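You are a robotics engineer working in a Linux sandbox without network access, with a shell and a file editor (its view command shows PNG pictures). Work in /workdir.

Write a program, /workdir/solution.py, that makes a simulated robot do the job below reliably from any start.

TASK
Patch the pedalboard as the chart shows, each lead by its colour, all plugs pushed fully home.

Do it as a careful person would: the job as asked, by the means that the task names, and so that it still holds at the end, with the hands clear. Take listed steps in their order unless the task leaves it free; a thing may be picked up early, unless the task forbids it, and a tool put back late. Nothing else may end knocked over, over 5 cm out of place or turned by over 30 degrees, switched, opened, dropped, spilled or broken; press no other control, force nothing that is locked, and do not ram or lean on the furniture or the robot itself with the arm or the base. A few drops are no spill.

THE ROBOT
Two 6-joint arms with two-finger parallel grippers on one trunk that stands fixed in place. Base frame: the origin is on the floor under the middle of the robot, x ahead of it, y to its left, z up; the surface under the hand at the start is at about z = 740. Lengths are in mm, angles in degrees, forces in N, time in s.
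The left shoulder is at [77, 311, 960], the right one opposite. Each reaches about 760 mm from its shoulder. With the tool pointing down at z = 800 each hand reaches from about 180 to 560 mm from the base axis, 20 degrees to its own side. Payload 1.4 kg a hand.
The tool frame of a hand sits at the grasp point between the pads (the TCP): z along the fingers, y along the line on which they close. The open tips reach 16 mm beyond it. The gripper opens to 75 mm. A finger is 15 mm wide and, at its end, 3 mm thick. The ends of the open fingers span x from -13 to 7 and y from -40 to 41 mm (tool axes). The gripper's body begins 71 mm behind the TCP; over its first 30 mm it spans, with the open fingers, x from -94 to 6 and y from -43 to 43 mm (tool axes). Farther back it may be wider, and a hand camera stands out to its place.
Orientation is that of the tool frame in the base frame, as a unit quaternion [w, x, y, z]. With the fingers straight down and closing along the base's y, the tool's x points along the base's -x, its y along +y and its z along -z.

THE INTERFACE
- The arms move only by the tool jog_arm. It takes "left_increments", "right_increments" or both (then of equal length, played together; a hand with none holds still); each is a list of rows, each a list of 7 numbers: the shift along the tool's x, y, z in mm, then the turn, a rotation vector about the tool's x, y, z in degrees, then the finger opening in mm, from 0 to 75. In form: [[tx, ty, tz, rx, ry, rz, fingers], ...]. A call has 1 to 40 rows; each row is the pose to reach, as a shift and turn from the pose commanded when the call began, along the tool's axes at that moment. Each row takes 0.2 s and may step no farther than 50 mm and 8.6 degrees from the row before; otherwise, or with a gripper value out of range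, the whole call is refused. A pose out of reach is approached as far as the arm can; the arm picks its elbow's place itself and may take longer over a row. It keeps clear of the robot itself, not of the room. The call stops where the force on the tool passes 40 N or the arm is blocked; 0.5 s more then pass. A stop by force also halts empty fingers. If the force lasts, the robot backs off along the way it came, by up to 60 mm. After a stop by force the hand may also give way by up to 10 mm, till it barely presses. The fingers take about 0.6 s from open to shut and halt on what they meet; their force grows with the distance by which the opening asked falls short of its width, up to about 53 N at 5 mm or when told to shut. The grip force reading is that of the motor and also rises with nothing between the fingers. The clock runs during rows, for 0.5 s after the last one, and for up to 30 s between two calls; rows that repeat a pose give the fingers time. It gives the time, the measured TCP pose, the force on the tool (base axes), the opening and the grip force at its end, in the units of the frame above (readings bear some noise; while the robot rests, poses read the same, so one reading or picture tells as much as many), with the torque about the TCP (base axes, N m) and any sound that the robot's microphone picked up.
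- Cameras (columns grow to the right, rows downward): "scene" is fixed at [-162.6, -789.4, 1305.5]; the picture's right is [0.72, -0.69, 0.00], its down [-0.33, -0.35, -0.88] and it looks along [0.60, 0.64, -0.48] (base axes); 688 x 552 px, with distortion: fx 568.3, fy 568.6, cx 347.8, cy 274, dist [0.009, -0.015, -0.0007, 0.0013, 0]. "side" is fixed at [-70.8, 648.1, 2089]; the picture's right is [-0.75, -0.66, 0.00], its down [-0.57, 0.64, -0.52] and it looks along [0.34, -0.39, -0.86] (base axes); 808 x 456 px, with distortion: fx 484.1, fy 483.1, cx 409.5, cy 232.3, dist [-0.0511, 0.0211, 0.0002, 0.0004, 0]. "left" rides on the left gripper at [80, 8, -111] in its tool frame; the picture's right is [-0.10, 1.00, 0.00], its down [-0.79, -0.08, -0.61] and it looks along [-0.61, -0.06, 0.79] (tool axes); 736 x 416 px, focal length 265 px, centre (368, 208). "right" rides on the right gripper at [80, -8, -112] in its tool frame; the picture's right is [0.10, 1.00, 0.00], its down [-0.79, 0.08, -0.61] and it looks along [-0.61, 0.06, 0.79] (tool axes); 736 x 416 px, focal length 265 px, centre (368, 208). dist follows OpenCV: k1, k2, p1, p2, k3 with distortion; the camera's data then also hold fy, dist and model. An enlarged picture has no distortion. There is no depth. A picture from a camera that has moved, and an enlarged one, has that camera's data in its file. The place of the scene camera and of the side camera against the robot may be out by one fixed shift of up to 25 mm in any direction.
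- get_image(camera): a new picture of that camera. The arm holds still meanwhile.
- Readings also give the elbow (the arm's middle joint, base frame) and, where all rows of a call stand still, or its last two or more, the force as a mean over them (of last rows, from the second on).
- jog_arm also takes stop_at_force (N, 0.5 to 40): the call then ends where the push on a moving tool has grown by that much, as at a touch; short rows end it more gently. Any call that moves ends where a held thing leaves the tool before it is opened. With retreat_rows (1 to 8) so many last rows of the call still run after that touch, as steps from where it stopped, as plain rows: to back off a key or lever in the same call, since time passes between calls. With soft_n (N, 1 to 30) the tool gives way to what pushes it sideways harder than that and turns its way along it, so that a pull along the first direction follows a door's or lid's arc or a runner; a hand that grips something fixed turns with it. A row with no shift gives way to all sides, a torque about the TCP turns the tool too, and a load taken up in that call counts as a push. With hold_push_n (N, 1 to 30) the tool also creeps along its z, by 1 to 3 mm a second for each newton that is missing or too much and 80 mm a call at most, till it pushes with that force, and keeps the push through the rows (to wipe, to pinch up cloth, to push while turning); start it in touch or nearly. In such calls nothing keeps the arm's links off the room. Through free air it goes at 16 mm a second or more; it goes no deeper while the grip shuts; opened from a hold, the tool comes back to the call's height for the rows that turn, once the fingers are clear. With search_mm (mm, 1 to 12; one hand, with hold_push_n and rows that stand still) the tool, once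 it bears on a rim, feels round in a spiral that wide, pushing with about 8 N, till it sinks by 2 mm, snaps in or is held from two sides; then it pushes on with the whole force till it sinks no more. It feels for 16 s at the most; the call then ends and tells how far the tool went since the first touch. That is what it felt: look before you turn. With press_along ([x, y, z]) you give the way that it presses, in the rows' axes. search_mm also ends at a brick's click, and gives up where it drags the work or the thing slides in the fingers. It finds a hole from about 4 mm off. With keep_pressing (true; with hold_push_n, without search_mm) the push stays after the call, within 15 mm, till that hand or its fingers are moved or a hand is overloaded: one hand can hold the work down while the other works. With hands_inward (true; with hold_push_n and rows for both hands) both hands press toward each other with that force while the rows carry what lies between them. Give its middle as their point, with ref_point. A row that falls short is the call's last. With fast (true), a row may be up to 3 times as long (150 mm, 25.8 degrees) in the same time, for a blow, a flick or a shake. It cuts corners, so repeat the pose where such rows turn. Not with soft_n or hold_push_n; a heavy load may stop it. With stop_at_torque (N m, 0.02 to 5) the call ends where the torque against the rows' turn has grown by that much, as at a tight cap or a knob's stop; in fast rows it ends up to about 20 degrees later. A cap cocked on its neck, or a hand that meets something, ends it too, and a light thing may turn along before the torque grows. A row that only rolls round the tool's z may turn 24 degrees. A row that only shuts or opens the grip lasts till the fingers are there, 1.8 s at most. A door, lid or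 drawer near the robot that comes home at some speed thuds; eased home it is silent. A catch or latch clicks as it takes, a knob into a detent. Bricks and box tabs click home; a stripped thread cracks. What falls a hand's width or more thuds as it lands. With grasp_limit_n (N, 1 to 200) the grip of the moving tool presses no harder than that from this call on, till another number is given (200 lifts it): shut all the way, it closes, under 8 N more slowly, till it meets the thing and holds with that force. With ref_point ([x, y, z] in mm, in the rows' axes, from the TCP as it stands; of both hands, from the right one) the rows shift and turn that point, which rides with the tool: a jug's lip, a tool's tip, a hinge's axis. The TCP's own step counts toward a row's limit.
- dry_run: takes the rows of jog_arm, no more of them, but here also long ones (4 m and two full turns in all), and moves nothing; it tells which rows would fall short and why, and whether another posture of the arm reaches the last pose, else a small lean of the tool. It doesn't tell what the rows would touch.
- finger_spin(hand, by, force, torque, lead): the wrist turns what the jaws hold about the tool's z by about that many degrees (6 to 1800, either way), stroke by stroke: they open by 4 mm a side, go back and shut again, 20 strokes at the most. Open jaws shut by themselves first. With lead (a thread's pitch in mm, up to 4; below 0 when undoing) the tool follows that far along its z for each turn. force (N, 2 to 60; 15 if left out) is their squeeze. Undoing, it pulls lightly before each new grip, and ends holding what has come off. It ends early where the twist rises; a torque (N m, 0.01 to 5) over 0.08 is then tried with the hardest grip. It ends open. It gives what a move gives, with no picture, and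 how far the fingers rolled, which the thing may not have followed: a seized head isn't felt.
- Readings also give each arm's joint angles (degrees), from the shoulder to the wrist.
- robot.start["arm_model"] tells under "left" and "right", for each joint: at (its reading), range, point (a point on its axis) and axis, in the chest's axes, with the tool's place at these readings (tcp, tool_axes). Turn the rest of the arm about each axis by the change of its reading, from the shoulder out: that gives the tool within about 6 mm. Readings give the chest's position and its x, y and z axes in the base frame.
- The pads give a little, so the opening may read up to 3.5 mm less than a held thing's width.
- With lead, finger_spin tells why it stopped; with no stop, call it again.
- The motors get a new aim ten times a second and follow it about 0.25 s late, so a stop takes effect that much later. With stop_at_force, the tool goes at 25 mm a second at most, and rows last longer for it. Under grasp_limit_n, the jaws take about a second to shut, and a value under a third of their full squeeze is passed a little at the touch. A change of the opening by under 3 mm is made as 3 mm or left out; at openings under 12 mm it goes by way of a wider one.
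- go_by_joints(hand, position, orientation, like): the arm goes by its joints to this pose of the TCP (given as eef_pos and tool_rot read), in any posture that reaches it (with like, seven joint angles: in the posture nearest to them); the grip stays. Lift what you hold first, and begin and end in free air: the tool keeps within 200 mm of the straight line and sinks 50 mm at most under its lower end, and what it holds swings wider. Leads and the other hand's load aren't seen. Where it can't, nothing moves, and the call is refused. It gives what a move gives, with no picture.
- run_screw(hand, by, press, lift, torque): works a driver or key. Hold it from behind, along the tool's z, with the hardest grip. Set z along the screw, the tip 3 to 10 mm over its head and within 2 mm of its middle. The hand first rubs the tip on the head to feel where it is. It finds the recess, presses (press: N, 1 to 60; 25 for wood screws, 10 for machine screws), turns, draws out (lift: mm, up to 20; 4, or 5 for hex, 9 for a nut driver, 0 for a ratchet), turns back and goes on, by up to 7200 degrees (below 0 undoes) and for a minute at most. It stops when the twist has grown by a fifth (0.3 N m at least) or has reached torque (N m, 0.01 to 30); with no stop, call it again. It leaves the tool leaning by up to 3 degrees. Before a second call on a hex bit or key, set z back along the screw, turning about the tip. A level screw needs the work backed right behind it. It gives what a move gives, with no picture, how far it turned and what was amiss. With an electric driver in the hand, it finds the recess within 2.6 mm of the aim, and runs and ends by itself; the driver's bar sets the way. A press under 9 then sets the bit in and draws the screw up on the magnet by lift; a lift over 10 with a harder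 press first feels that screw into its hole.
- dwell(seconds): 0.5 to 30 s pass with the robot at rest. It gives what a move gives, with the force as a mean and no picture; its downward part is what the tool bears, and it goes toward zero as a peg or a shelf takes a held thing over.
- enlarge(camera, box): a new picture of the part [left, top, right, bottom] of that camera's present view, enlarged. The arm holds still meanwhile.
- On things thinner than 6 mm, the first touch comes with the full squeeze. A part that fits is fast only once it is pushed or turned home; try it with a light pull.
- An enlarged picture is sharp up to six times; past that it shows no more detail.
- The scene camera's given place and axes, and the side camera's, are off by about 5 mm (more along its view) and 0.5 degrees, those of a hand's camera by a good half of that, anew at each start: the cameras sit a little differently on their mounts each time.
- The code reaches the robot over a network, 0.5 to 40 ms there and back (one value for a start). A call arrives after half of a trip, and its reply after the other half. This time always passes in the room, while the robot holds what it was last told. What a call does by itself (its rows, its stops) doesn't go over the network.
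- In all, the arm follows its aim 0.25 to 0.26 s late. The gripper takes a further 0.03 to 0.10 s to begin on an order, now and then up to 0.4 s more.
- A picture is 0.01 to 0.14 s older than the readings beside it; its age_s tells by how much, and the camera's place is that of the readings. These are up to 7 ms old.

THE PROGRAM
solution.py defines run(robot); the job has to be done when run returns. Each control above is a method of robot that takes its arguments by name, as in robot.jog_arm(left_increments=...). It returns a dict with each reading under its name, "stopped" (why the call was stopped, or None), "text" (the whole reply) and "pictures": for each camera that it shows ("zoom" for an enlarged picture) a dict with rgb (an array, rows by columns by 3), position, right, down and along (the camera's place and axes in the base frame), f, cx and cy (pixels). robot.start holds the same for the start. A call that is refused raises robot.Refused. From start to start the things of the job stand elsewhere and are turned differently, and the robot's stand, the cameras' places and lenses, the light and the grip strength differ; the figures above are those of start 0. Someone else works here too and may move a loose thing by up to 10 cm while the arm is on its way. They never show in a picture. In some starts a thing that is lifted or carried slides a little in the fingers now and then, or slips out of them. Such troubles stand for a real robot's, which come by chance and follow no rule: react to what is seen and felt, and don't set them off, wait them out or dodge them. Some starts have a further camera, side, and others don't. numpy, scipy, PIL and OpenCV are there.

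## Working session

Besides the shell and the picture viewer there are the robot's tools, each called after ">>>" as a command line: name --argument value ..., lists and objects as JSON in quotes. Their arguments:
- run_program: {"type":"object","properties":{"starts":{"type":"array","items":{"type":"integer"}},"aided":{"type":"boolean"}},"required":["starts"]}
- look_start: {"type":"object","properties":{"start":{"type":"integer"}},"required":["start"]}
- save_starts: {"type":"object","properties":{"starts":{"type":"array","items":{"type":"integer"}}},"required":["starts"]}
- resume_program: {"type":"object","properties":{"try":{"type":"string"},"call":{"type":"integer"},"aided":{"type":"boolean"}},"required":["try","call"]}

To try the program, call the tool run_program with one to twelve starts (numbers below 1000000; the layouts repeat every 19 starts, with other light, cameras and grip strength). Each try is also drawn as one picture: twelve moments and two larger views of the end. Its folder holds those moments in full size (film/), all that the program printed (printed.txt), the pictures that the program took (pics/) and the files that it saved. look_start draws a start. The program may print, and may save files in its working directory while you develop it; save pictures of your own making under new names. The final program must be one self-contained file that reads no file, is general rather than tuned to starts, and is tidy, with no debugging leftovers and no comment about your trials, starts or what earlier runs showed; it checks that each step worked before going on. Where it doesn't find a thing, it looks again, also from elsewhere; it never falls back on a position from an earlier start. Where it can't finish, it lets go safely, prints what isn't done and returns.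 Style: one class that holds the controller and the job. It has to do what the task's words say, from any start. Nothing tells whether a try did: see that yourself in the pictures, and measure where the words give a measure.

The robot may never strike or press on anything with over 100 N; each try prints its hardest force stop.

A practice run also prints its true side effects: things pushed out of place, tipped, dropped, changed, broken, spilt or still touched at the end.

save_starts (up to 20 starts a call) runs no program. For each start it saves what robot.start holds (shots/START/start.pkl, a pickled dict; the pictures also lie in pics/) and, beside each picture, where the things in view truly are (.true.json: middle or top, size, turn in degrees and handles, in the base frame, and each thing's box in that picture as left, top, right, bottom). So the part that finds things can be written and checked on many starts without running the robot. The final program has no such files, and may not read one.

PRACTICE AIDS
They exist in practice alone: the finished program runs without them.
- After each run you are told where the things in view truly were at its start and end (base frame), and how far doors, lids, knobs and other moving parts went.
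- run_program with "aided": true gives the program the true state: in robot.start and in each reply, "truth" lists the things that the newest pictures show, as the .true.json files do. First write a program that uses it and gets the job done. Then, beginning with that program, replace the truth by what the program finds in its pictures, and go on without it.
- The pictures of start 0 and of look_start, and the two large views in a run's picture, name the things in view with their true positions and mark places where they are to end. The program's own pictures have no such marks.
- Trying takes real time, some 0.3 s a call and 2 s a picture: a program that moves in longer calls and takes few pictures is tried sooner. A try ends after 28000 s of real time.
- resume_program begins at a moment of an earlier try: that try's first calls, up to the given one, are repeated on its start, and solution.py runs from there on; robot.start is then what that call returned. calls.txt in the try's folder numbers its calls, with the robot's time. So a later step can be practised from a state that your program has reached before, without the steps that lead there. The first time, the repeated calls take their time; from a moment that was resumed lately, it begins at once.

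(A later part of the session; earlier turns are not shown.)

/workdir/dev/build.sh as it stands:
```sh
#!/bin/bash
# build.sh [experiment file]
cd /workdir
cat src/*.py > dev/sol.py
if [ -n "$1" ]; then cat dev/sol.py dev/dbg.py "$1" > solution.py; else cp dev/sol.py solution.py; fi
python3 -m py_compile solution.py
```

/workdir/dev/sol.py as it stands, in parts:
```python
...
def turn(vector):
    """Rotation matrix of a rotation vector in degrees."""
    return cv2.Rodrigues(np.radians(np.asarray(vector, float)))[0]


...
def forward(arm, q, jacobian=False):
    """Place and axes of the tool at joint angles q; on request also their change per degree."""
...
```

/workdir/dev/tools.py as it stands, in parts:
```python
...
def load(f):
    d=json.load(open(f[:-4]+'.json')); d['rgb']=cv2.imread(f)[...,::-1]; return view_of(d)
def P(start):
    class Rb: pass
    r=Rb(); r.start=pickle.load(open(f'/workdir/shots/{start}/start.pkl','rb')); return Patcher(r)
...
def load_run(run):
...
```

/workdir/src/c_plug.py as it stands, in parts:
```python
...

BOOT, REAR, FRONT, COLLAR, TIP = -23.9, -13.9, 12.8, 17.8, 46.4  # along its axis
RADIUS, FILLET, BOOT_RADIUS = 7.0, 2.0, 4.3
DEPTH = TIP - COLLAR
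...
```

View /workdir/tmp/a.jpg

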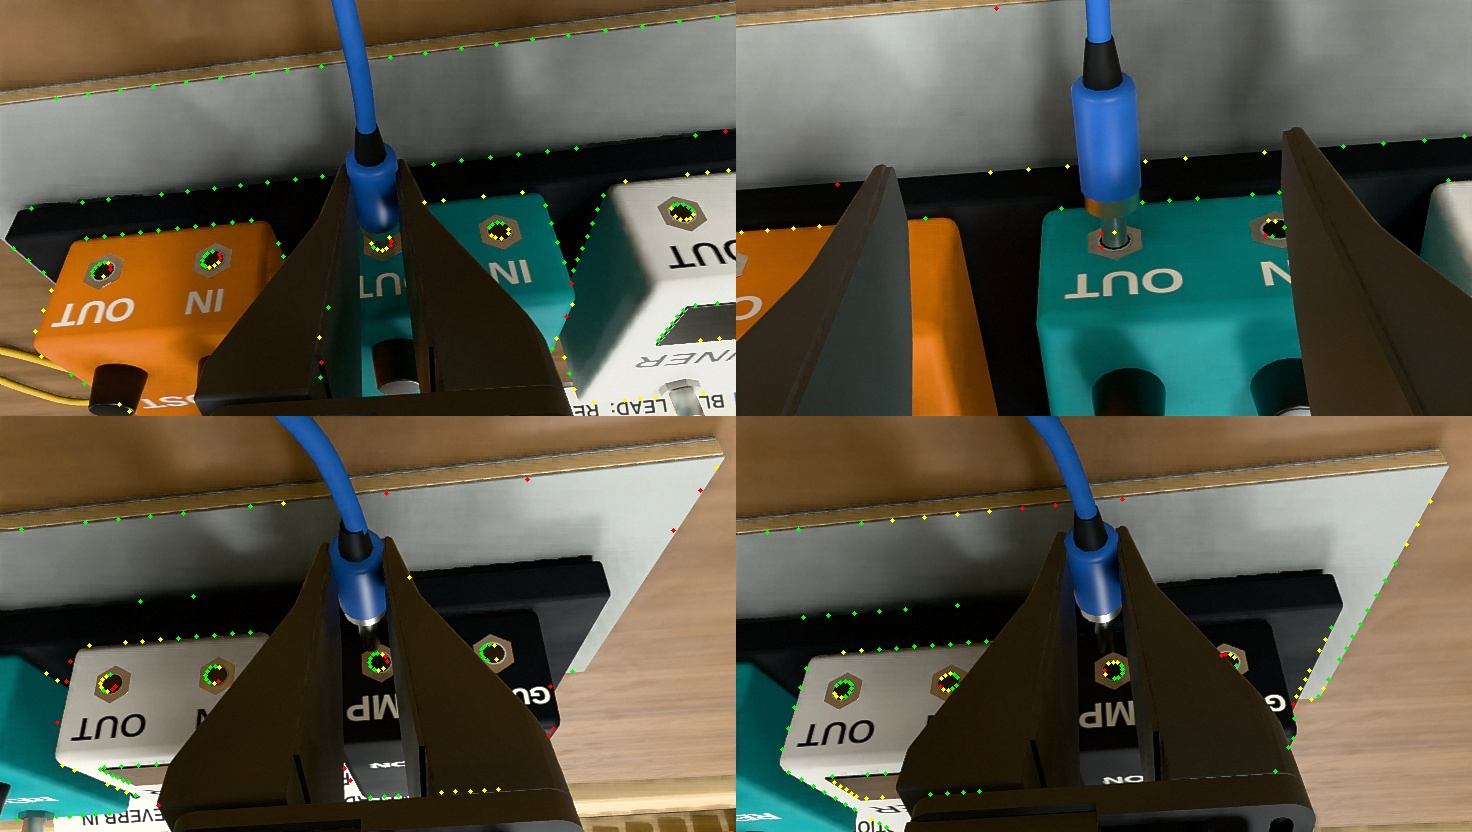

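```bash
cd /workdir && sed -i 's/-23.9, -13.9, 12.8/-24.0, -14.1, 12.8/; s/RADIUS, FILLET, BOOT_RADIUS = 7.0, 2.0, 4.3/RADIUS, FILLET, BOOT_RADIUS = 7.07, 2.0, 4.34/' src/c_plug.py && dev/build.sh && cat > tmp/play.py <<'EOF'
import sys; sys.path.insert(0,'/workdir/dev')
from tools import *
tr,pic=load_run(sys.argv[1]); d=P(int(sys.argv[1].split('start')[1]))
moves=pickle.load(open(f'runs/{sys.argv[1]}/moves.pkl','rb'))
hand=None; last=None; rows=[]
for i,t in enumerate(tr):
    if t['tag']=='look': hand=t['hand']
    if t['tag']=='aim':
        b=tr[i-1]; a=t['arms'][hand]; arm=d.arms[hand]
        v=b['view']; tip=np.array([-44,0,33.])
        # measured tool pose in board frame
        A=v.axes@a['gaze'].T; p=v.place-A@a['eye']+A@tip
        B=turn([0,0,t['state'][-1]])
        off=t['state'][arm.slot:arm.slot+6]
        if last and t['call']-last['call']<8:
            f=lambda q:(lambda r:(r[0]+r[1]@tip)@B)(forward(arm,q+off))
            qs=[m['q'] for m in moves if last['call']<m['call']<=t['call']]
            print(t['call'],hand[0],'meas',p-last['p'],'fk',f(a['q'])-f(last['q']),'res',p-last['p']-f(a['q'])+f(last['q']),'dplay',a['play']-last['play'],'dq0',np.diff([last['q'][0]]+[q[0] for q in qs]))
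        last=dict(call=t['call'],p=p,q=a['q'],play=a['play'])
print(tr[-1]['state'][:36].reshape(6,6))
EOF
python3 tmp/play.py 014_start14
```

```text
81 l meas [ 9.78 -3.6   1.8 ] fk [10.44 -2.75  2.22] res [-0.67 -0.86 -0.42] dplay [ 0.    0.    0.   -1.06  0.   -1.19] dq0 [-0.77  0.01  0.01 -0.05 -0.01]
86 l meas [0.45 1.33 0.03] fk [0.96 0.83 0.34] res [-0.52  0.5  -0.31] dplay [ 0.    0.    0.   -0.94  0.79  0.  ] dq0 [-0.   -0.02  0.05 -0.1 ]
105 l meas [7.18 2.82 0.8 ] fk [ 4.89  0.68 -1.1 ] res [2.28 2.14 1.89] dplay [ 1.07  2.   -2.    0.49  2.    0.  ] dq0 [-0.87  0.27  0.03 -0.04  0.08]
110 l meas [-0.01 -4.03  0.65] fk [-0.69 -4.58  0.41] res [0.68 0.55 0.24] dplay [ 0.68  0.    0.   -0.49  0.    0.  ] dq0 [0.04 0.07 0.17 0.07]
115 l meas [-3.23  3.48 -1.67] fk [-2.88  4.33 -1.28] res [-0.35 -0.86 -0.39] dplay [0. 0. 0. 2. 0. 0.] dq0 [-0.05  0.05 -0.01 -0.07]
130 l meas [8.46 0.54 1.14] fk [ 8.17  1.26 -0.33] res [ 0.29 -0.71  1.47] dplay [-0.74  2.   -2.    2.   -0.07 -2.  ] dq0 [-1.52  0.32  0.05  0.03]
135 l meas [ 0.7  -2.21  0.68] fk [ 0.99 -2.49  0.98] res [-0.29  0.29 -0.3 ] dplay [ 0.    0.    0.   -1.98  0.    0.  ] dq0 [ 0.01  0.05 -0.01  0.05]
138 l meas [-1.46  1.36 -0.79] fk [-1.68  1.62 -0.8 ] res [ 0.22 -0.26  0.01] dplay [0.   0.   0.   1.98 0.   0.  ] dq0 [-0.    0.02]
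301 l meas [6.7  2.37 0.95] fk [6.81 0.1  1.77] res [-0.11  2.27 -0.82] dplay [ 1.35  0.   -2.    0.    1.31 -0.82] dq0 [-0.56  0.34]
582 r meas [4.3  1.29 0.68] fk [5.79 1.44 1.4 ] res [-1.49 -0.16 -0.71] dplay [-0.42  0.    0.   -2.    0.   -2.  ] dq0 [-0.08 -0.14]
693 l meas [ 5.46 -1.53  0.04] fk [ 5.44 -1.3  -0.38] res [ 0.02 -0.23  0.42] dplay [ 0.    1.45 -2.    1.03  0.    0.37] dq0 [-0.37 -0.08  0.04]
891 l meas [ 7.93 -0.11  3.07] fk [ 6.05 -0.32  1.23] res [1.88 0.22 1.83] dplay [ 0.    1.55 -2.    2.   -1.57 -2.  ] dq0 [-0.72]
896 l meas [-1.78  0.64 -1.74] fk [-2.37 -1.21 -0.81] res [ 0.59  1.85 -0.93] dplay [ 1.47 -0.78  0.    0.    0.    0.  ] dq0 [ 0.22 -0.04 -0.02  0.15]
913 l meas [ 9.34 -0.94 -0.16] fk [10.19 -0.53 -0.11] res [-0.86 -0.41 -0.05] dplay [-0.02  1.36 -0.21 -2.    0.39 -2.  ] dq0 [-1.52  0.35  0.08  0.02  0.14]
929 l meas [ 8.28 -2.4  -0.49] fk [ 9.89 -3.48  0.21] res [-1.61  1.08 -0.71] dplay [ 0.    0.1  -2.   -2.   -0.36 -0.39] dq0 [-1.44  0.37  0.16 -0.01  0.28]
932 l meas [-2.11  2.21 -0.99] fk [-2.73  2.72 -1.29] res [ 0.62 -0.51  0.31] dplay [0.   0.   0.   2.   0.   0.39] dq0 [-0.07  0.02]
1022 l meas [ 7.21 -2.93  2.68] fk [ 8.15 -2.45  3.12] res [-0.94 -0.48 -0.44] dplay [-0.89  0.   -2.    1.24 -0.79 -0.4 ] dq0 [-0.55 -0.23 -0.01  0.28 -0.  ]
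1039 l meas [6.13 0.71 1.24] fk [ 6.06  0.77 -0.29] res [ 0.06 -0.07  1.53] dplay [ 0.31  1.93 -2.    0.    1.26 -0.01] dq0 [-1.42  0.33  0.21  0.1   0.09]
1044 l meas [ 1.73 -2.31  0.67] fk [ 2.71 -2.65  1.18] res [-0.98  0.33 -0.51] dplay [ 0.  0.  0. -2.  0.  0.] dq0 [-0.01  0.01 -0.01 -0.  ]
1199 l meas [ 7.91 -1.93  0.35] fk [ 8.65 -2.18  0.56] res [-0.74  0.25 -0.2 ] dplay [ 0.    1.32 -1.14 -1.32  0.    0.  ] dq0 [-0.17  0.04 -0.07 -0.  ]
1204 l meas [-0.13  1.1   0.42] fk [-0.23  1.15  0.33] res [ 0.09 -0.05  0.09] dplay [0.   0.   0.   0.   0.91 0.  ] dq0 [ 0.04  0.01  0.06 -0.11]
1209 l meas [ 0.53 -0.42  0.47] fk [ 0.59 -0.67  0.34] res [-0.06  0.25  0.14] dplay [ 0.    0.    0.   -0.68  0.25  0.  ] dq0 [ 0.09 -0.07  0.07  0.04]
1223 l meas [ 7.03 -1.74 -0.8 ] fk [ 7.87  0.8  -1.28] res [-0.85 -2.54  0.47] dplay [-1.65  2.   -2.   -0.4   0.   -2.  ] dq0 [-0.41 -0.08  0.  ]
1228 l meas [-0.31  0.91  0.12] fk [0.2  0.95 0.5 ] res [-0.51 -0.04 -0.39] dplay [-0.35 -0.62  0.   -1.6   0.    0.  ] dq0 [-0.25  0.09  0.    0.01]
[[-1.07  0.55  0.02  1.86 -0.51  0.56]
 [ 0.1  -0.02  0.02  0.   -0.01 -0.1 ]
 [ 0.18  0.08  0.04  0.07  0.08  0.15]
 [ 0.42 -0.07  0.83 -0.64 -0.05 -0.39]
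 [-0.    0.    0.    0.01 -0.    0.  ]
 [ 0.12  0.07  0.13  0.16  0.08  0.21]]
```

```bash
cd /workdir; wc -l src/* dev/*; cat dev/build.sh; cat src/a_geom.py src/d_const.py
```

```text
    129 src/a_geom.py
    191 src/b_board.py
    154 src/c_plug.py
     48 src/d_const.py
    276 src/e_class.py
    574 src/f_job.py
      0 dev/__pycache__
     93 dev/base.py
    102 dev/bfit.py
      6 dev/build.sh
     40 dev/dbg.py
      3 dev/lg.sh
     13 dev/mont.py
   1372 dev/sol.py
     41 dev/tools.py
   3042 total
#!/bin/bash
# build.sh [experiment file]
cd /workdir
cat src/*.py > dev/sol.py
if [ -n "$1" ]; then cat dev/sol.py dev/dbg.py "$1" > solution.py; else cp dev/sol.py solution.py; fi
python3 -m py_compile solution.py
"""Patches a pedalboard as its chart shows, with two soft arms that are guided by their hand cameras."""
from collections import Counter
from itertools import product
from types import SimpleNamespace as Record

import cv2
import numpy as np
from scipy.optimize import least_squares
from scipy.spatial.transform import Rotation

HANDS = ("left", "right")
SIDE = {"left": 1, "right": -1}
JOINTS = [0, 1, 3, 4, 5, 6]  # the entries of a joint reading that move
UP = np.array([0.0, 0.0, 1.0])
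TABLE = 740.0


# ---------------------------------------------------------------- geometry

def unit(v):
    return v / (np.linalg.norm(v, axis=-1, keepdims=True) + 1e-12)


def turn(vector):
    """Rotation matrix of a rotation vector in degrees."""
    return cv2.Rodrigues(np.radians(np.asarray(vector, float)))[0]


def turn_of(matrix):
    return np.degrees(Rotation.from_matrix(matrix).as_rotvec())


def wrap(angle):
    return (angle + 180.0) % 360.0 - 180.0


def heading(v):
    return np.degrees(np.arctan2(v[1], v[0]))


def toward(yaw):
    return np.array([np.cos(np.radians(yaw)), np.sin(np.radians(yaw)), 0.0])


def tool_axes(yaw, lean, bank=0.0):
    """A tool that points down, leans its fingers toward yaw, and has its camera behind them."""
    return turn([0, 0, yaw]) @ turn([bank, 0, 0]) @ turn([0, -lean, 0]) @ np.diag([-1.0, 1.0, -1.0])


def yaw_of(axes):
    return heading(axes[:, 1]) - 90


def slope_of(way):
    return np.degrees(np.arcsin(np.clip(way[2], -1, 1)))


def forward(arm, q, jacobian=False):
    """Place and axes of the tool at joint angles q; on request also their change per degree."""
    axes, shift, lines, points = np.eye(3), np.zeros(3), [], []
    for axis, point, angle in zip(arm.axes, arm.points, q - arm.zero):
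        lines.append(axes @ axis)
        points.append(axes @ point + shift)
        step = turn(axis * angle)
        shift = shift + axes @ (point - step @ point)
        axes = axes @ step
    place, axes = axes @ arm.tcp + shift, axes @ arm.tool
    if not jacobian:
        return place, axes
    lines = np.array(lines)
    return place, axes, np.vstack([np.radians(np.cross(lines, place - np.array(points))).T, lines.T])


def inverse(arm, place, axes, margin=0.0):
    """Joint angles, elbow up, that put the tool there and keep a margin to the limits; or None."""
    wrist = place - axes @ arm.wrist - arm.points[0]
    swing = heading(wrist) * arm.axes[0, 2]
    weight = np.array([1, 1, 1, 3, 3, 3.0])
    q = np.array([swing, 25, 90, 50, 90, 0.0])
    q[5] = np.clip(np.sign(arm.axes[5, 2]) * wrap(heading(axes[:, 1]) - 90 - heading(wrist)), -110, 110)
    for _ in range(25):
        now, now_axes, jac = forward(arm, q, True)
        miss = np.r_[place - now, turn_of(axes @ now_axes.T)]
        if np.abs(miss).max() < 0.01:
            room = np.minimum(q - arm.limits[:, 0], arm.limits[:, 1] - q)
            return q if room.min() >= margin and q[2] >= 25 + margin else None
        jac = jac * weight[:, None]
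        step = np.linalg.solve(jac.T @ jac + 0.01 * np.eye(6), jac.T @ (miss * weight))
        q = np.clip(q + step * min(1.0, 25 / np.abs(step).max()), arm.limits[:, 0], arm.limits[:, 1])
    return None


# ---------------------------------------------------------------- cameras

def project(view, points):
    local = (points - view.place) @ view.axes
    return view.f * local[..., :2] / np.maximum(local[..., 2:], 1.0) + view.centre


def rays(view, pixels):
    flat = (np.asarray(pixels, float) - view.centre) / view.f
    return np.concatenate([flat, np.ones(flat.shape[:-1] + (1,))], -1) @ view.axes.T


def on_level(view, pixels, z):
    """Where the rays through these pixels meet the level plane z."""
    ray = rays(view, pixels)
    return view.place + ray * (z - view.place[2]) / np.minimum(ray[..., 2:], -1e-3)


def placed(view, place, axes):
    return Record(**{**vars(view), "place": place, "axes": axes})


def nudged(view, step, pivot):
    spin = turn(step[:3])
    return placed(view, pivot + spin @ (view.place - pivot) + step[3:6], spin @ view.axes)


def sample(image, pixels):
    grid = pixels.reshape(len(pixels), -1, 2).astype(np.float32)
    found = cv2.remap(image, grid, None, cv2.INTER_LINEAR, borderMode=cv2.BORDER_REPLICATE)
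    return found.reshape(pixels.shape[:-1] + image.shape[2:])


def inside(view, pixels, border=3):
    height, width = view.rgb.shape[:2]
    return ((pixels > border) & (pixels < [width - 1 - border, height - 1 - border])).all(-1)



# ---------------------------------------------------------------- the robot and the room

DRIFT = 0.35  # degrees by which a joint's offset wanders with the posture
STIFFNESS = np.radians([80, 80, 80, 11, 10, 10])  # N m per degree
FINGER = np.array([[7, 0, 16], [7, 3, 16], [-2, 0, 16], [-2, 3, 16], [7, 0, -60], [7, 22, -60], [7, 8, -12],
                   [-74, 0, -60], [-74, 36, -60], [7, 25, -45.0]])
PALM = np.array([[x, y, z] for x in (8, -94) for y in (-66, 66) for z in (-61, -110.0)])
# Points on one finger's surface, from the pad's plane outward.
FINGER_SKIN = np.array([(x, side * thick, z) for z, thick in ((16, 3), (10, 4), (2, 6), (-12, 8), (-28, 16), (-45, 25), (-60, 36))
                        for x in np.linspace(7, -2 - 0.95 * (16 - z), 7) for side in (0, 1)])
# What stands on and behind the board, in its frame: least x and y, greatest x and y, top.
BLOCKS = [(-54, -189, 54, 189, 75), (-44, -185, 45, 185, 92), (-56, -215, 56, 215, 29), (-100, -240, 70, 240, 9),
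          (120, -320, 400, 320, 300)]
# The part of the table on which leads are mapped.
CELL, CORNER = 2.5, np.array([160.0, -760.0])
GROUND = np.stack(np.broadcast_arrays(*np.ix_(np.arange(160, 780, CELL), np.arange(-760, 760, CELL)), TABLE + 4), -1)


def off_stand(eye):
    """How far a hand's camera is outside the space that it must leave round the robot's stand."""
    return max(eye[0] - 191, eye[2] - 866, abs(eye[1]) - 478)


def fingertip(view, guess):
    """The pixel of a dark fingertip near a guess, or None where it does not stand out."""
    scale = view.f / 145
    size = int(9 * scale)
    left, top = np.maximum(np.round(guess - size).astype(int), 0)
    patch = cv2.GaussianBlur(view.rgb[top:top + 2 * size, left:left + 2 * size].max(2), (0, 0), 0.8)
    behind, dark = np.median(patch[:size // 2]), np.percentile(patch[-size // 3:], 8)
    count, labels = cv2.connectedComponents((patch < (behind + dark) / 2).astype(np.uint8))
    if count < 2 or behind < 1.4 * dark + 15:
        return None
    finger = labels == 1 + np.bincount(labels[-1], minlength=count)[1:].argmax()
    row = np.argmax(finger.sum(1) > 1.6 * scale)
    across = np.flatnonzero(finger[min(int(row + 1.5 * scale), len(finger) - 1)])
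    if row == 0 or not 2.5 < len(across) / scale < 7.5:
        return None
    return np.array([left + across.mean(), top + row - 0.5])


def view_of(picture):
    axes = Rotation.from_matrix(np.array([picture[name] for name in ("right", "down", "along")]).T).as_matrix()
    return Record(rgb=picture["rgb"].astype(np.float32), place=np.array(picture["position"], float), axes=axes,
                  f=picture["f"], centre=np.array([picture["cx"], picture["cy"]]) - 0.5)
wc: dev/__pycache__: Is a directory
```

```bash
cd /workdir; cat src/b_board.py
```

```text
# ---------------------------------------------------------------- edges

def find_edges(view, points, tangents, outward, tints, reach, floor=5.0):
    """Searches across each model edge point for the step where its tint falls off outward.

    Returns the indices of the points that were found, their pixels and the search directions.
    """
    if len(points) == 0:
        return np.zeros(0, int), np.zeros((0, 2)), np.zeros((0, 2))
    at = project(view, points)
    along = unit(project(view, points + 0.2 * tangents) - at)
    across = np.c_[-along[:, 1], along[:, 0]]
    across *= np.sign(((project(view, points + 0.2 * outward) - at) * across).sum(1))[:, None]
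    steps = np.arange(-reach - 1.5, reach + 1.51, 0.5)
    line = at[:, None] + across[:, None] * steps[None, :, None]
    profile = sum(sample(view.rgb, line + along[:, None] * side) for side in (-1, 0, 1)) / 3
    profile = (profile * tints[:, None]).sum(2)
    fall = profile[:, :-2] - profile[:, 2:]
    fall = (fall[:, :-2] + fall[:, 1:-1] + fall[:, 2:]) / 3
    peak = (fall[:, 1:-1] * (1 - 0.5 * (steps[3:-3] / reach) ** 2)).argmax(1) + 1
    before, best, after = (fall[np.arange(len(at)), peak + k] for k in (-1, 0, 1))
    offset = steps[peak + 2] + 0.25 * (before - after) / np.minimum(before - 2 * best + after, -1e-6)
    found = np.flatnonzero((best > floor) & (best >= before) & (best >= after))
    return found, (at + across * offset[:, None])[found], across[found]


def robust_step(residual, start, prior, scale, rounds=4):
    """Minimises outlier-proof pixel residuals plus a Gaussian prior about zero.

    Returns the solution, its information matrix and the residuals.
    """
    x = np.array(start, float)
    for _ in range(rounds):
        miss = residual(x)
        jac = np.array([(residual(x + step) - miss) / 0.01 for step in 0.01 * np.eye(len(x))]).T
        weight = 1 / (1 + (miss / scale) ** 2) / (3 * scale) ** 2
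        information = (jac * weight[:, None]).T @ jac + prior
        x = x - np.linalg.solve(information, jac.T @ (weight * miss) + prior @ x)
    return x, information, residual(x)


# ---------------------------------------------------------------- the pedalboard
# Its frame: x into the jacks, y to the left, z up from the table.

PEDALS = ("junction", "tuner", "reverb", "boost")
JACK_NAMES = ("junction guitar", "junction amp", "tuner in", "tuner out",
              "reverb in", "reverb out", "boost in", "boost out")
JACKS = np.array([[-54.3, y + side, 47.0] for y in (150, 50, -50, -150) for side in (20, -20)])
BOXES = [(np.array([-54, y - 39, 29.0]), np.array([54, y + 39, 75.1]), 4.0) for y in (150, 50, -50, -150)]
BOXES += [(np.array([-56, -215, 12.5]), np.array([56, 215, 29.3]), 3.5),
          (np.array([-100, -240, 0.0]), np.array([70, 240, 9.0]), 0.0)]
PLATE, WORK_BOARD, WOOD, HOLE, DISPLAY, NUT = range(4, 10)
SHADES = np.array([[25, 25, 28], [225, 225, 225], [20, 150, 155], [230, 120, 20], [20, 20, 22],
                   [160, 162, 160], [150, 105, 65], [15, 15, 15], [30, 30, 30], [130, 125, 115]], float)


def cast(origin, directions):
    """For each ray, the box of the board that it meets first (or WOOD) and how far along."""
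    hits = []
    directions = np.where(np.abs(directions) < 1e-9, 1e-9, directions)
    for low, high, radius in BOXES:
        a, b = (low + 0.3 * radius - origin) / directions, (high - 0.3 * radius - origin) / directions
        near, far = np.minimum(a, b).max(1), np.maximum(a, b).min(1)
        hits.append(np.where((near < far) & (near > 0), near, np.inf))
    hits = np.array(hits + [np.full(len(directions), 1e6)])
    return hits.argmin(0), hits.min(0)


def board_outline(eye):
    """Points on the board's edges as seen from eye: place, tangent, outward direction and part."""
    rows, axes = [], np.eye(3)

    def add(points, tangent, outward, part):
        rows.append(np.hstack(np.broadcast_arrays(points, tangent, outward) + (np.full((len(points), 1), part),)))

    for part, (low, high, radius) in enumerate(BOXES):
        for a, b, c in ((0, 1, 2), (1, 2, 0), (2, 0, 1)):
            count = ((12, 10, 5), (12, 40, 0), (16, 44, 0))[max(0, part - 3)][a]
            for sb, sc in ((-1, -1), (-1, 1), (1, -1), (1, 1)) if count else ():
                points = np.zeros((count, 3))
                points[:, a] = np.linspace(low[a] + radius + 3, high[a] - radius - 3, count)
                points[:, b] = high[b] - radius if sb > 0 else low[b] + radius
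                points[:, c] = high[c] - radius if sc > 0 else low[c] + radius
                out = unit(np.cross(axes[a], points[0] - eye))
                out *= np.sign(out[b] * sb + out[c] * sc)
                if part == WORK_BOARD and points[0, 2] > 0:
                    add(points, axes[a], axes[b] * sb if b != 2 else axes[c] * sc, part)
                elif part != WORK_BOARD and min(out[b] * sb, out[c] * sc) > 0.02:
                    add(points + radius * out, axes[a], out, part)
    angles = np.arange(12) * np.pi / 6
    ring = np.c_[0 * angles, np.cos(angles), np.sin(angles)]
    for jack in JACKS if eye[0] < -90 else ():
        add(jack + 3.3 * ring, np.cross(ring, axes[0]), ring, HOLE)
    for side, x in ((-1, -42.7), (1, -14.1)):
        y = 50 + 25.8 * side
        add(np.linspace([-40, y, 75.4], [-17, y, 75.4], 6), axes[0], side * axes[1], DISPLAY)
        add(np.linspace([x, 27, 75.4], [x, 73, 75.4], 8), axes[1], side * axes[0], DISPLAY)
    rows = np.vstack(rows)
    return rows[:, :3], rows[:, 3:6], rows[:, 6:9], rows[:, 9].astype(int)


def board_edges(view, reach, hidden):
    """Matches the visible outline of the board; returns points, pixels, normals and the number sought."""
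    points, tangents, outward, parts = board_outline(view.place)
    at, sight = project(view, points), points - view.place
    distance = np.linalg.norm(sight, axis=1)
    seen = inside(view, at) & (sight @ view.axes[:, 2] > 30) & (sample(hidden, at[None])[0] == 0)
    seen &= (1 - cast(view.place, sight)[1]) * distance < np.where(parts <= PLATE, 6, 1)
    aside = unit(np.cross(sight, tangents))
    aside *= (np.sign((aside * outward).sum(1)) * np.maximum(1.5, 2.5 * distance / view.f))[:, None]
    beyond, within = cast(view.place, sight + aside)[0], cast(view.place, sight - aside)[0]
    seen &= ((parts > WOOD) | (within == parts)) & ((parts > PLATE) | (beyond != parts))
    beyond = np.select([parts == HOLE, parts == DISPLAY, parts == WORK_BOARD], [NUT, 1, WOOD], beyond)
    tints = SHADES[parts] - SHADES[beyond]
    seen &= np.linalg.norm(tints, axis=1) > 75
    tints = unit(tints)
    tints[parts == WORK_BOARD] = [-0.55, 0, 0.83]
    found, pixels, normals = find_edges(view, points[seen], tangents[seen], outward[seen], tints[seen], reach)
    return points[seen][found], pixels, normals, int(seen.sum())


def hsv_of(rgb, blur=0.8):
    smooth = cv2.GaussianBlur(rgb.astype(np.float32), (0, 0), blur) / 255
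    return cv2.split(cv2.cvtColor(smooth, cv2.COLOR_RGB2HSV))


def pedal_masks(rgb):
    """Pixels in the colours of the four pedals, in their order."""
    hue, sat, val = hsv_of(rgb)
    return (val < 0.24, (sat < 0.2) & (val > 0.6), (hue > 160) & (hue < 195) & (sat > 0.47) & (val > 0.22),
            (hue > 12) & (hue < 38) & (sat > 0.72) & (val > 0.35))


def guess_board(view, hidden):
    """The x, y and yaw at which the pedals' tops best cover their colours, and how well (0 to 1)."""
    poses = np.stack(np.meshgrid(np.arange(320, 640, 10), np.arange(-260, 261, 10), np.arange(-40, 41, 5)), -1).reshape(-1, 3)
    cos, sin = np.cos(np.radians(poses[:, 2:])), np.sin(np.radians(poses[:, 2:]))
    score = 0
    for (low, high, _), mask in zip(BOXES, pedal_masks(view.rgb)):
        top = [(x, y, high[2], 1) for x in (-48, 0, 46) for y in (low[1] + 6, high[1] - 6)]
        x, y, z, weight = np.array(top + [(-54, low[1] + 39, z, 1) for z in (36, 52)]
                                   + [(-58, low[1] + 39, 18, -1), (70, low[1] + 39, high[2], -1)]).T
        at = project(view, np.stack(np.broadcast_arrays(poses[:, :1] + x * cos - y * sin, poses[:, 1:2] + x * sin + y * cos,
                                                        z + TABLE), -1))
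        votes = cv2.blur(np.where(hidden > 0, 0, mask).astype(np.float32), (3, 3))
        score = score + (sample(votes, at) * inside(view, at)) @ weight * (0.3 if low[1] > 100 else 1)
    return poses[score.argmax()], score.max() / 26.4


def board_shift(view, hidden, span):
    """The turn of the camera, within span pixels, that lays the model's pedals on their colours."""
    height, width = view.rgb.shape[:2]
    grid = np.stack(np.meshgrid(np.arange(0, width, 2), np.arange(0, height, 2)), -1)
    parts = cast(view.place, rays(view, grid.reshape(-1, 2)))[0].reshape(grid.shape[:2])
    if not (parts < PLATE).any():
        return np.zeros(3)
    score = 0
    for part, mask in enumerate(pedal_masks(view.rgb)):
        votes = np.where(hidden > 0, 0, mask - 0.3)[::2, ::2].astype(np.float32)
        shape = (parts == part) | ((parts == PLATE) & (part == 0))
        score = score + cv2.matchTemplate(np.pad(votes, span // 2), shape.astype(np.float32), cv2.TM_CCORR) \
            * (0.4 if part == 0 else 1)
    shift = (np.array(np.unravel_index(score.argmax(), score.shape))[::-1] - span // 2) * 2
    middle = grid[parts < PLATE].mean(0)
    return np.degrees(np.cross(unit(rays(view, middle + shift)), unit(rays(view, middle))))


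def fit_board(view, pivot, covariance, hidden):
    """Corrects a view (in the board's frame) whose error about pivot has that covariance.

    Returns the correction, its covariance, and how many edge points agree of how many sought.
    """
    prior = np.linalg.inv(covariance)
    distance = np.linalg.norm(pivot - view.place)
    doubt = view.f * np.sqrt(np.trace(covariance[3:, 3:])) / distance + 100 * np.radians(
        np.sqrt(np.trace(covariance[:3, :3])))
    step, information, agree, sought = np.zeros(6), prior, 0, 0
    if doubt > 9:
        spin = board_shift(view, hidden, 2 * int(min(2 * doubt, 90) / 2))
        step = np.r_[spin, view.place - pivot - turn(spin) @ (view.place - pivot)]
    for reach in (12, 9, 6, 4, 2.5, 2.5)[0 if doubt > 9 else 2:]:
        points, pixels, normals, sought = board_edges(nudged(view, step, pivot), reach, hidden)
        if len(points) < 12:
            return step, covariance, 0, sought
        step, information, miss = robust_step(
            lambda x: ((project(nudged(view, x, pivot), points) - pixels) * normals).sum(1),
            step, prior, max(0.45, reach / 6))
        agree = int((np.abs(miss) < 0.9).sum())
    return step, np.linalg.inv(information), agree, sought
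```

```bash
cd /workdir; cat src/c_plug.py
```

```text
# ---------------------------------------------------------------- the plugs
# A plug is the middle of its coloured barrel (place) and the way its pin points (way).

BOOT, REAR, FRONT, COLLAR, TIP = -24.0, -14.1, 12.8, 17.8, 46.4  # along its axis
RADIUS, FILLET, BOOT_RADIUS = 7.07, 2.0, 4.34
DEPTH = TIP - COLLAR
TINTS = {"red": (1, -0.8, -0.2), "yellow": (0.2, 0.8, -1), "green": (-0.6, 1, -0.4), "blue": (-0.5, -0.5, 1)}


def ramp(values, low, high):
    return np.clip((values - low) / (high - low), 0, 1)


def colour_maps(rgb):
    """For each lead's colour, and for black, how much each pixel is of it (0 to 1)."""
    hue, sat, val = hsv_of(rgb, 0.6)
    wood = hue[(hue > 20) & (hue < 37) & (sat > 0.38) & (sat < 0.7)]
    wood = np.median(wood) if len(wood) > 500 else 30
    vivid = ramp(sat, 0.2, 0.34) * ramp(sat * val, 0.1, 0.18)
    return {"red": vivid * ramp(np.abs(wrap(hue - 1)), 12, 7),
            "yellow": ramp(sat, 0.3, 0.44) * ramp(sat * val, 0.24, 0.38) * ramp(hue - wood, 7, 12) * ramp(hue, 70, 62),
            "green": vivid * ramp(np.abs(hue - 134), 32, 22),
            "blue": vivid * ramp(np.abs(hue - 220), 22, 14),
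            "black": ramp(val, 0.45, 0.22)}


def moved(plug, step):
    """A plug shifted by step[:3], with its pin swung and raised by step[3:] degrees."""
    side = unit(np.cross(plug.up, plug.way))
    way = unit(plug.way + np.radians(step[3] * side + step[4] * np.cross(plug.way, side)))
    return Record(**{**vars(plug), "place": plug.place + step[:3], "way": way})


def plug_outline(eye, plug, behind, sides):
    """Points on the rim of the barrel's colour as seen from eye: place, tangent and outward direction."""
    sight = eye - plug.place
    near = sight - plug.way * (sight @ plug.way)
    lift = RADIUS / max(np.linalg.norm(near), 1.5 * RADIUS)
    near = unit(near)
    side = np.cross(plug.way, near)

    def ring(*degrees):
        angles = np.radians(np.hstack(degrees))[:, None]
        return np.cos(angles) * near + np.sin(angles) * side

    front = ring(np.linspace(-62, 62, 16))
    rear = ring(np.linspace(105, 138, 6), np.linspace(222, 255, 6)) if behind else front
    grazing = sight - (REAR + FILLET) * plug.way - (RADIUS - FILLET) * rear
    slant = np.clip(np.arctan2(np.abs((rear * grazing).sum(1)), np.abs(grazing @ plug.way)), 0, 1.4)[:, None]
    normal = np.cos(slant) * rear - np.sin(slant) * plug.way
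    parts = [(FRONT * plug.way + (RADIUS - (0.05 if behind else 0.5)) * front, np.cross(plug.way, front), plug.way),
             ((REAR + FILLET) * plug.way + (RADIUS - FILLET) * rear + FILLET * normal, np.cross(plug.way, rear), normal)]
    if behind:
        boot = ring(np.linspace(-70, 70, 14))
        parts.append((REAR * plug.way + BOOT_RADIUS * boot, np.cross(plug.way, boot), -boot))
    for sign in (-1, 1) if sides else ():
        out = lift * near + sign * np.sqrt(1 - lift ** 2) * side
        parts.append((np.linspace(REAR + 3, FRONT - 1.5, 14)[:, None] * plug.way + RADIUS * out, plug.way, out))
    points, tangents, outward = (np.vstack(column) for column in zip(*(np.broadcast_arrays(*part) for part in parts)))
    return points + plug.place, tangents, outward


def fit_plug(view, plug, spread, start=(0, 0, 0, 0, 0), hidden=None, sides=True):
    """Fits a plug to its barrel's edges; spread is the prior, and start the first guess, of the step for moved().

    The result also tells the share of edge points that agree.
    """
    scale = view.f / np.linalg.norm(plug.place - view.place)
    behind = unit(view.place - plug.place) @ plug.way < -0.35
    prior, step = np.diag(1 / np.asarray(spread, float) ** 2), np.array(start, float)

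    def outline(x):
        return plug_outline(view.place, moved(plug, x), behind, sides)

    for reach in (2.8, 2.0, 1.2, 0.6, 0.4):
        reach = max(2.0, reach * scale)
        points, tangents, outward = outline(step)
        at = project(view, points)
        seen = np.flatnonzero(inside(view, at) & (True if hidden is None else sample(hidden, at[None])[0] == 0))
        tints = np.tile(unit(np.array(TINTS[plug.colour], float)), (len(seen), 1))
        found, pixels, normals = find_edges(view, points[seen], tangents[seen], outward[seen], tints, reach, 4.0)
        if len(found) < 12:
            return Record(**{**vars(plug), "share": 0.0})
        step, _, miss = robust_step(lambda x: ((project(view, outline(x)[0][seen[found]]) - pixels) * normals).sum(1),
                                    step, prior, max(0.35, reach / 6), 3)
    return Record(**{**vars(moved(plug, step)), "share": (np.abs(miss) < max(0.7, 0.2 * scale)).sum() / len(points)})


# Where to probe a plug: along, aside, toward the eye, and the weights of the lead's colour and of black there.
PROBES = np.array([(s, t, np.sqrt(49 - t * t), 0.04, 0) for s in (-10.5, -5, 0, 5, 10.5) for t in (-5, 0, 5)]
                  + [(s, t, 0, -0.04, 0) for s in (-9, 0, 9) for t in (-10, 10)]
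                  + [(15.8, t, 6, -0.06, 0) for t in (-3, 0, 3)] + [(s, 0, 3, -0.04, -0.02) for s in (27, 33, 39)]
                  + [(-15.5, t, 0, -0.02, 0) for t in (-8.5, 8.5)]
                  + [(s, 0, 3, -0.03, 0.07) for s in (-18.5, -21)] + [(s, 0, 1, 0.08, 0) for s in (-28, -32)])


def best_plug(view, maps, colour, place, ways):
    """The best-matching plug that lies near a place along one of these ways."""
    ways = ways[:, None, None]
    sight = view.place - place
    near = unit(sight - ways * (ways @ sight)[..., None])
    shifts = np.array([(s, t) for s in (-7, -3.5, 0, 3.5, 7) for t in (-1.5, 0, 1.5)])[None, :, None]
    places = place + shifts[..., :1] * ways + shifts[..., 1:] * np.cross(ways, near)
    at = project(view, places + PROBES[:, :1] * ways + PROBES[:, 1:2] * np.cross(ways, near) + PROBES[:, 2:3] * near)
    score = sample(maps[colour], at) @ PROBES[:, 3] + sample(maps["black"], at) @ PROBES[:, 4]
    score -= 0.1 * (~inside(view, at[..., np.abs(PROBES[:, 0]) < 25, :], 0)).sum(-1)
    way, shift = np.unravel_index(score.argmax(), score.shape)
    return Record(colour=colour, place=places[way, shift, 0], way=ways[way, 0, 0], up=UP, score=score.max())


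def find_plugs(view, maps, colour, level=TABLE + RADIUS, slopes=(0,)):
    """The plugs of a colour in a view, if they lie near that level; the clearest first."""
    mask = cv2.morphologyEx((maps[colour] > 0.5).astype(np.uint8), cv2.MORPH_CLOSE, np.ones((3, 3), np.uint8))
    depth = cv2.distanceTransform(mask, cv2.DIST_L2, 5)
    peaks = np.argwhere((depth >= 2) & (depth >= cv2.dilate(depth, np.ones((5, 5), np.uint8))))[:, ::-1]
    thick = depth[peaks[:, 1], peaks[:, 0]]
    places = on_level(view, peaks, level)
    thick = thick * ((places - view.place) @ view.axes[:, 2]) / view.f
    ways = np.array([unit(toward(yaw) + UP * np.tan(np.radians(slope))) for yaw in range(0, 360, 8) for slope in slopes])
    plugs, tried = [], []
    likely = np.flatnonzero((thick > 4.2) & (thick < 13) & (np.linalg.norm(places - view.place, axis=1) < 520))
    for n in likely[np.argsort(np.abs(thick[likely] - 8))]:
        if len(tried) < 30 and all(np.linalg.norm(places[n] - other) > 5 for other in tried):
            tried.append(places[n])
            plugs.append(best_plug(view, maps, colour, places[n], ways))
    plugs.sort(key=lambda plug: -plug.score)
    return [plug for n, plug in enumerate(plugs)
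            if plug.score > 0.58 and all(np.linalg.norm(plug.place - other.place) > 13.5 for other in plugs[:n])]


def lies_under(maps, colour, other):
    """Whether one lead passes under another: it is then seen in more pieces where they meet."""
    masks = [(maps[name] > 0.4).astype(np.uint8) for name in (colour, other)]
    pieces = []
    for mine, theirs in (masks, masks[::-1]):
        _, labels, stats, _ = cv2.connectedComponentsWithStats(mine)
        touching = np.unique(labels[(mine & cv2.dilate(theirs, np.ones((7, 7), np.uint8))) > 0])
        pieces.append((stats[touching, cv2.CC_STAT_AREA] > 12).sum())
    return pieces[0] > pieces[1]


def plug_in_jack(jack, colour, gap=0.0):
    """A plug that stands out of a jack by gap more than when home, in the board's frame."""
    return Record(colour=colour, place=JACKS[jack] - [COLLAR + gap, 0, 0], way=np.array([1.0, 0, 0]), up=UP)


def cover_plug(mask, view, plug, length=TIP):
    """Marks what a plug hides in a view."""
    side = unit(np.cross(plug.way, view.place - plug.place))
    rim = [plug.place + along * plug.way + radius * out for out in (side, -side, np.cross(side, plug.way), np.cross(plug.way, side))
           for along, radius in ((BOOT, 5), (REAR, 9), (COLLAR, 9), (length, 4.5))]
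    cv2.fillConvexPoly(mask, cv2.convexHull(np.round(project(view, np.array(rim))).astype(np.int32)), 1)
```

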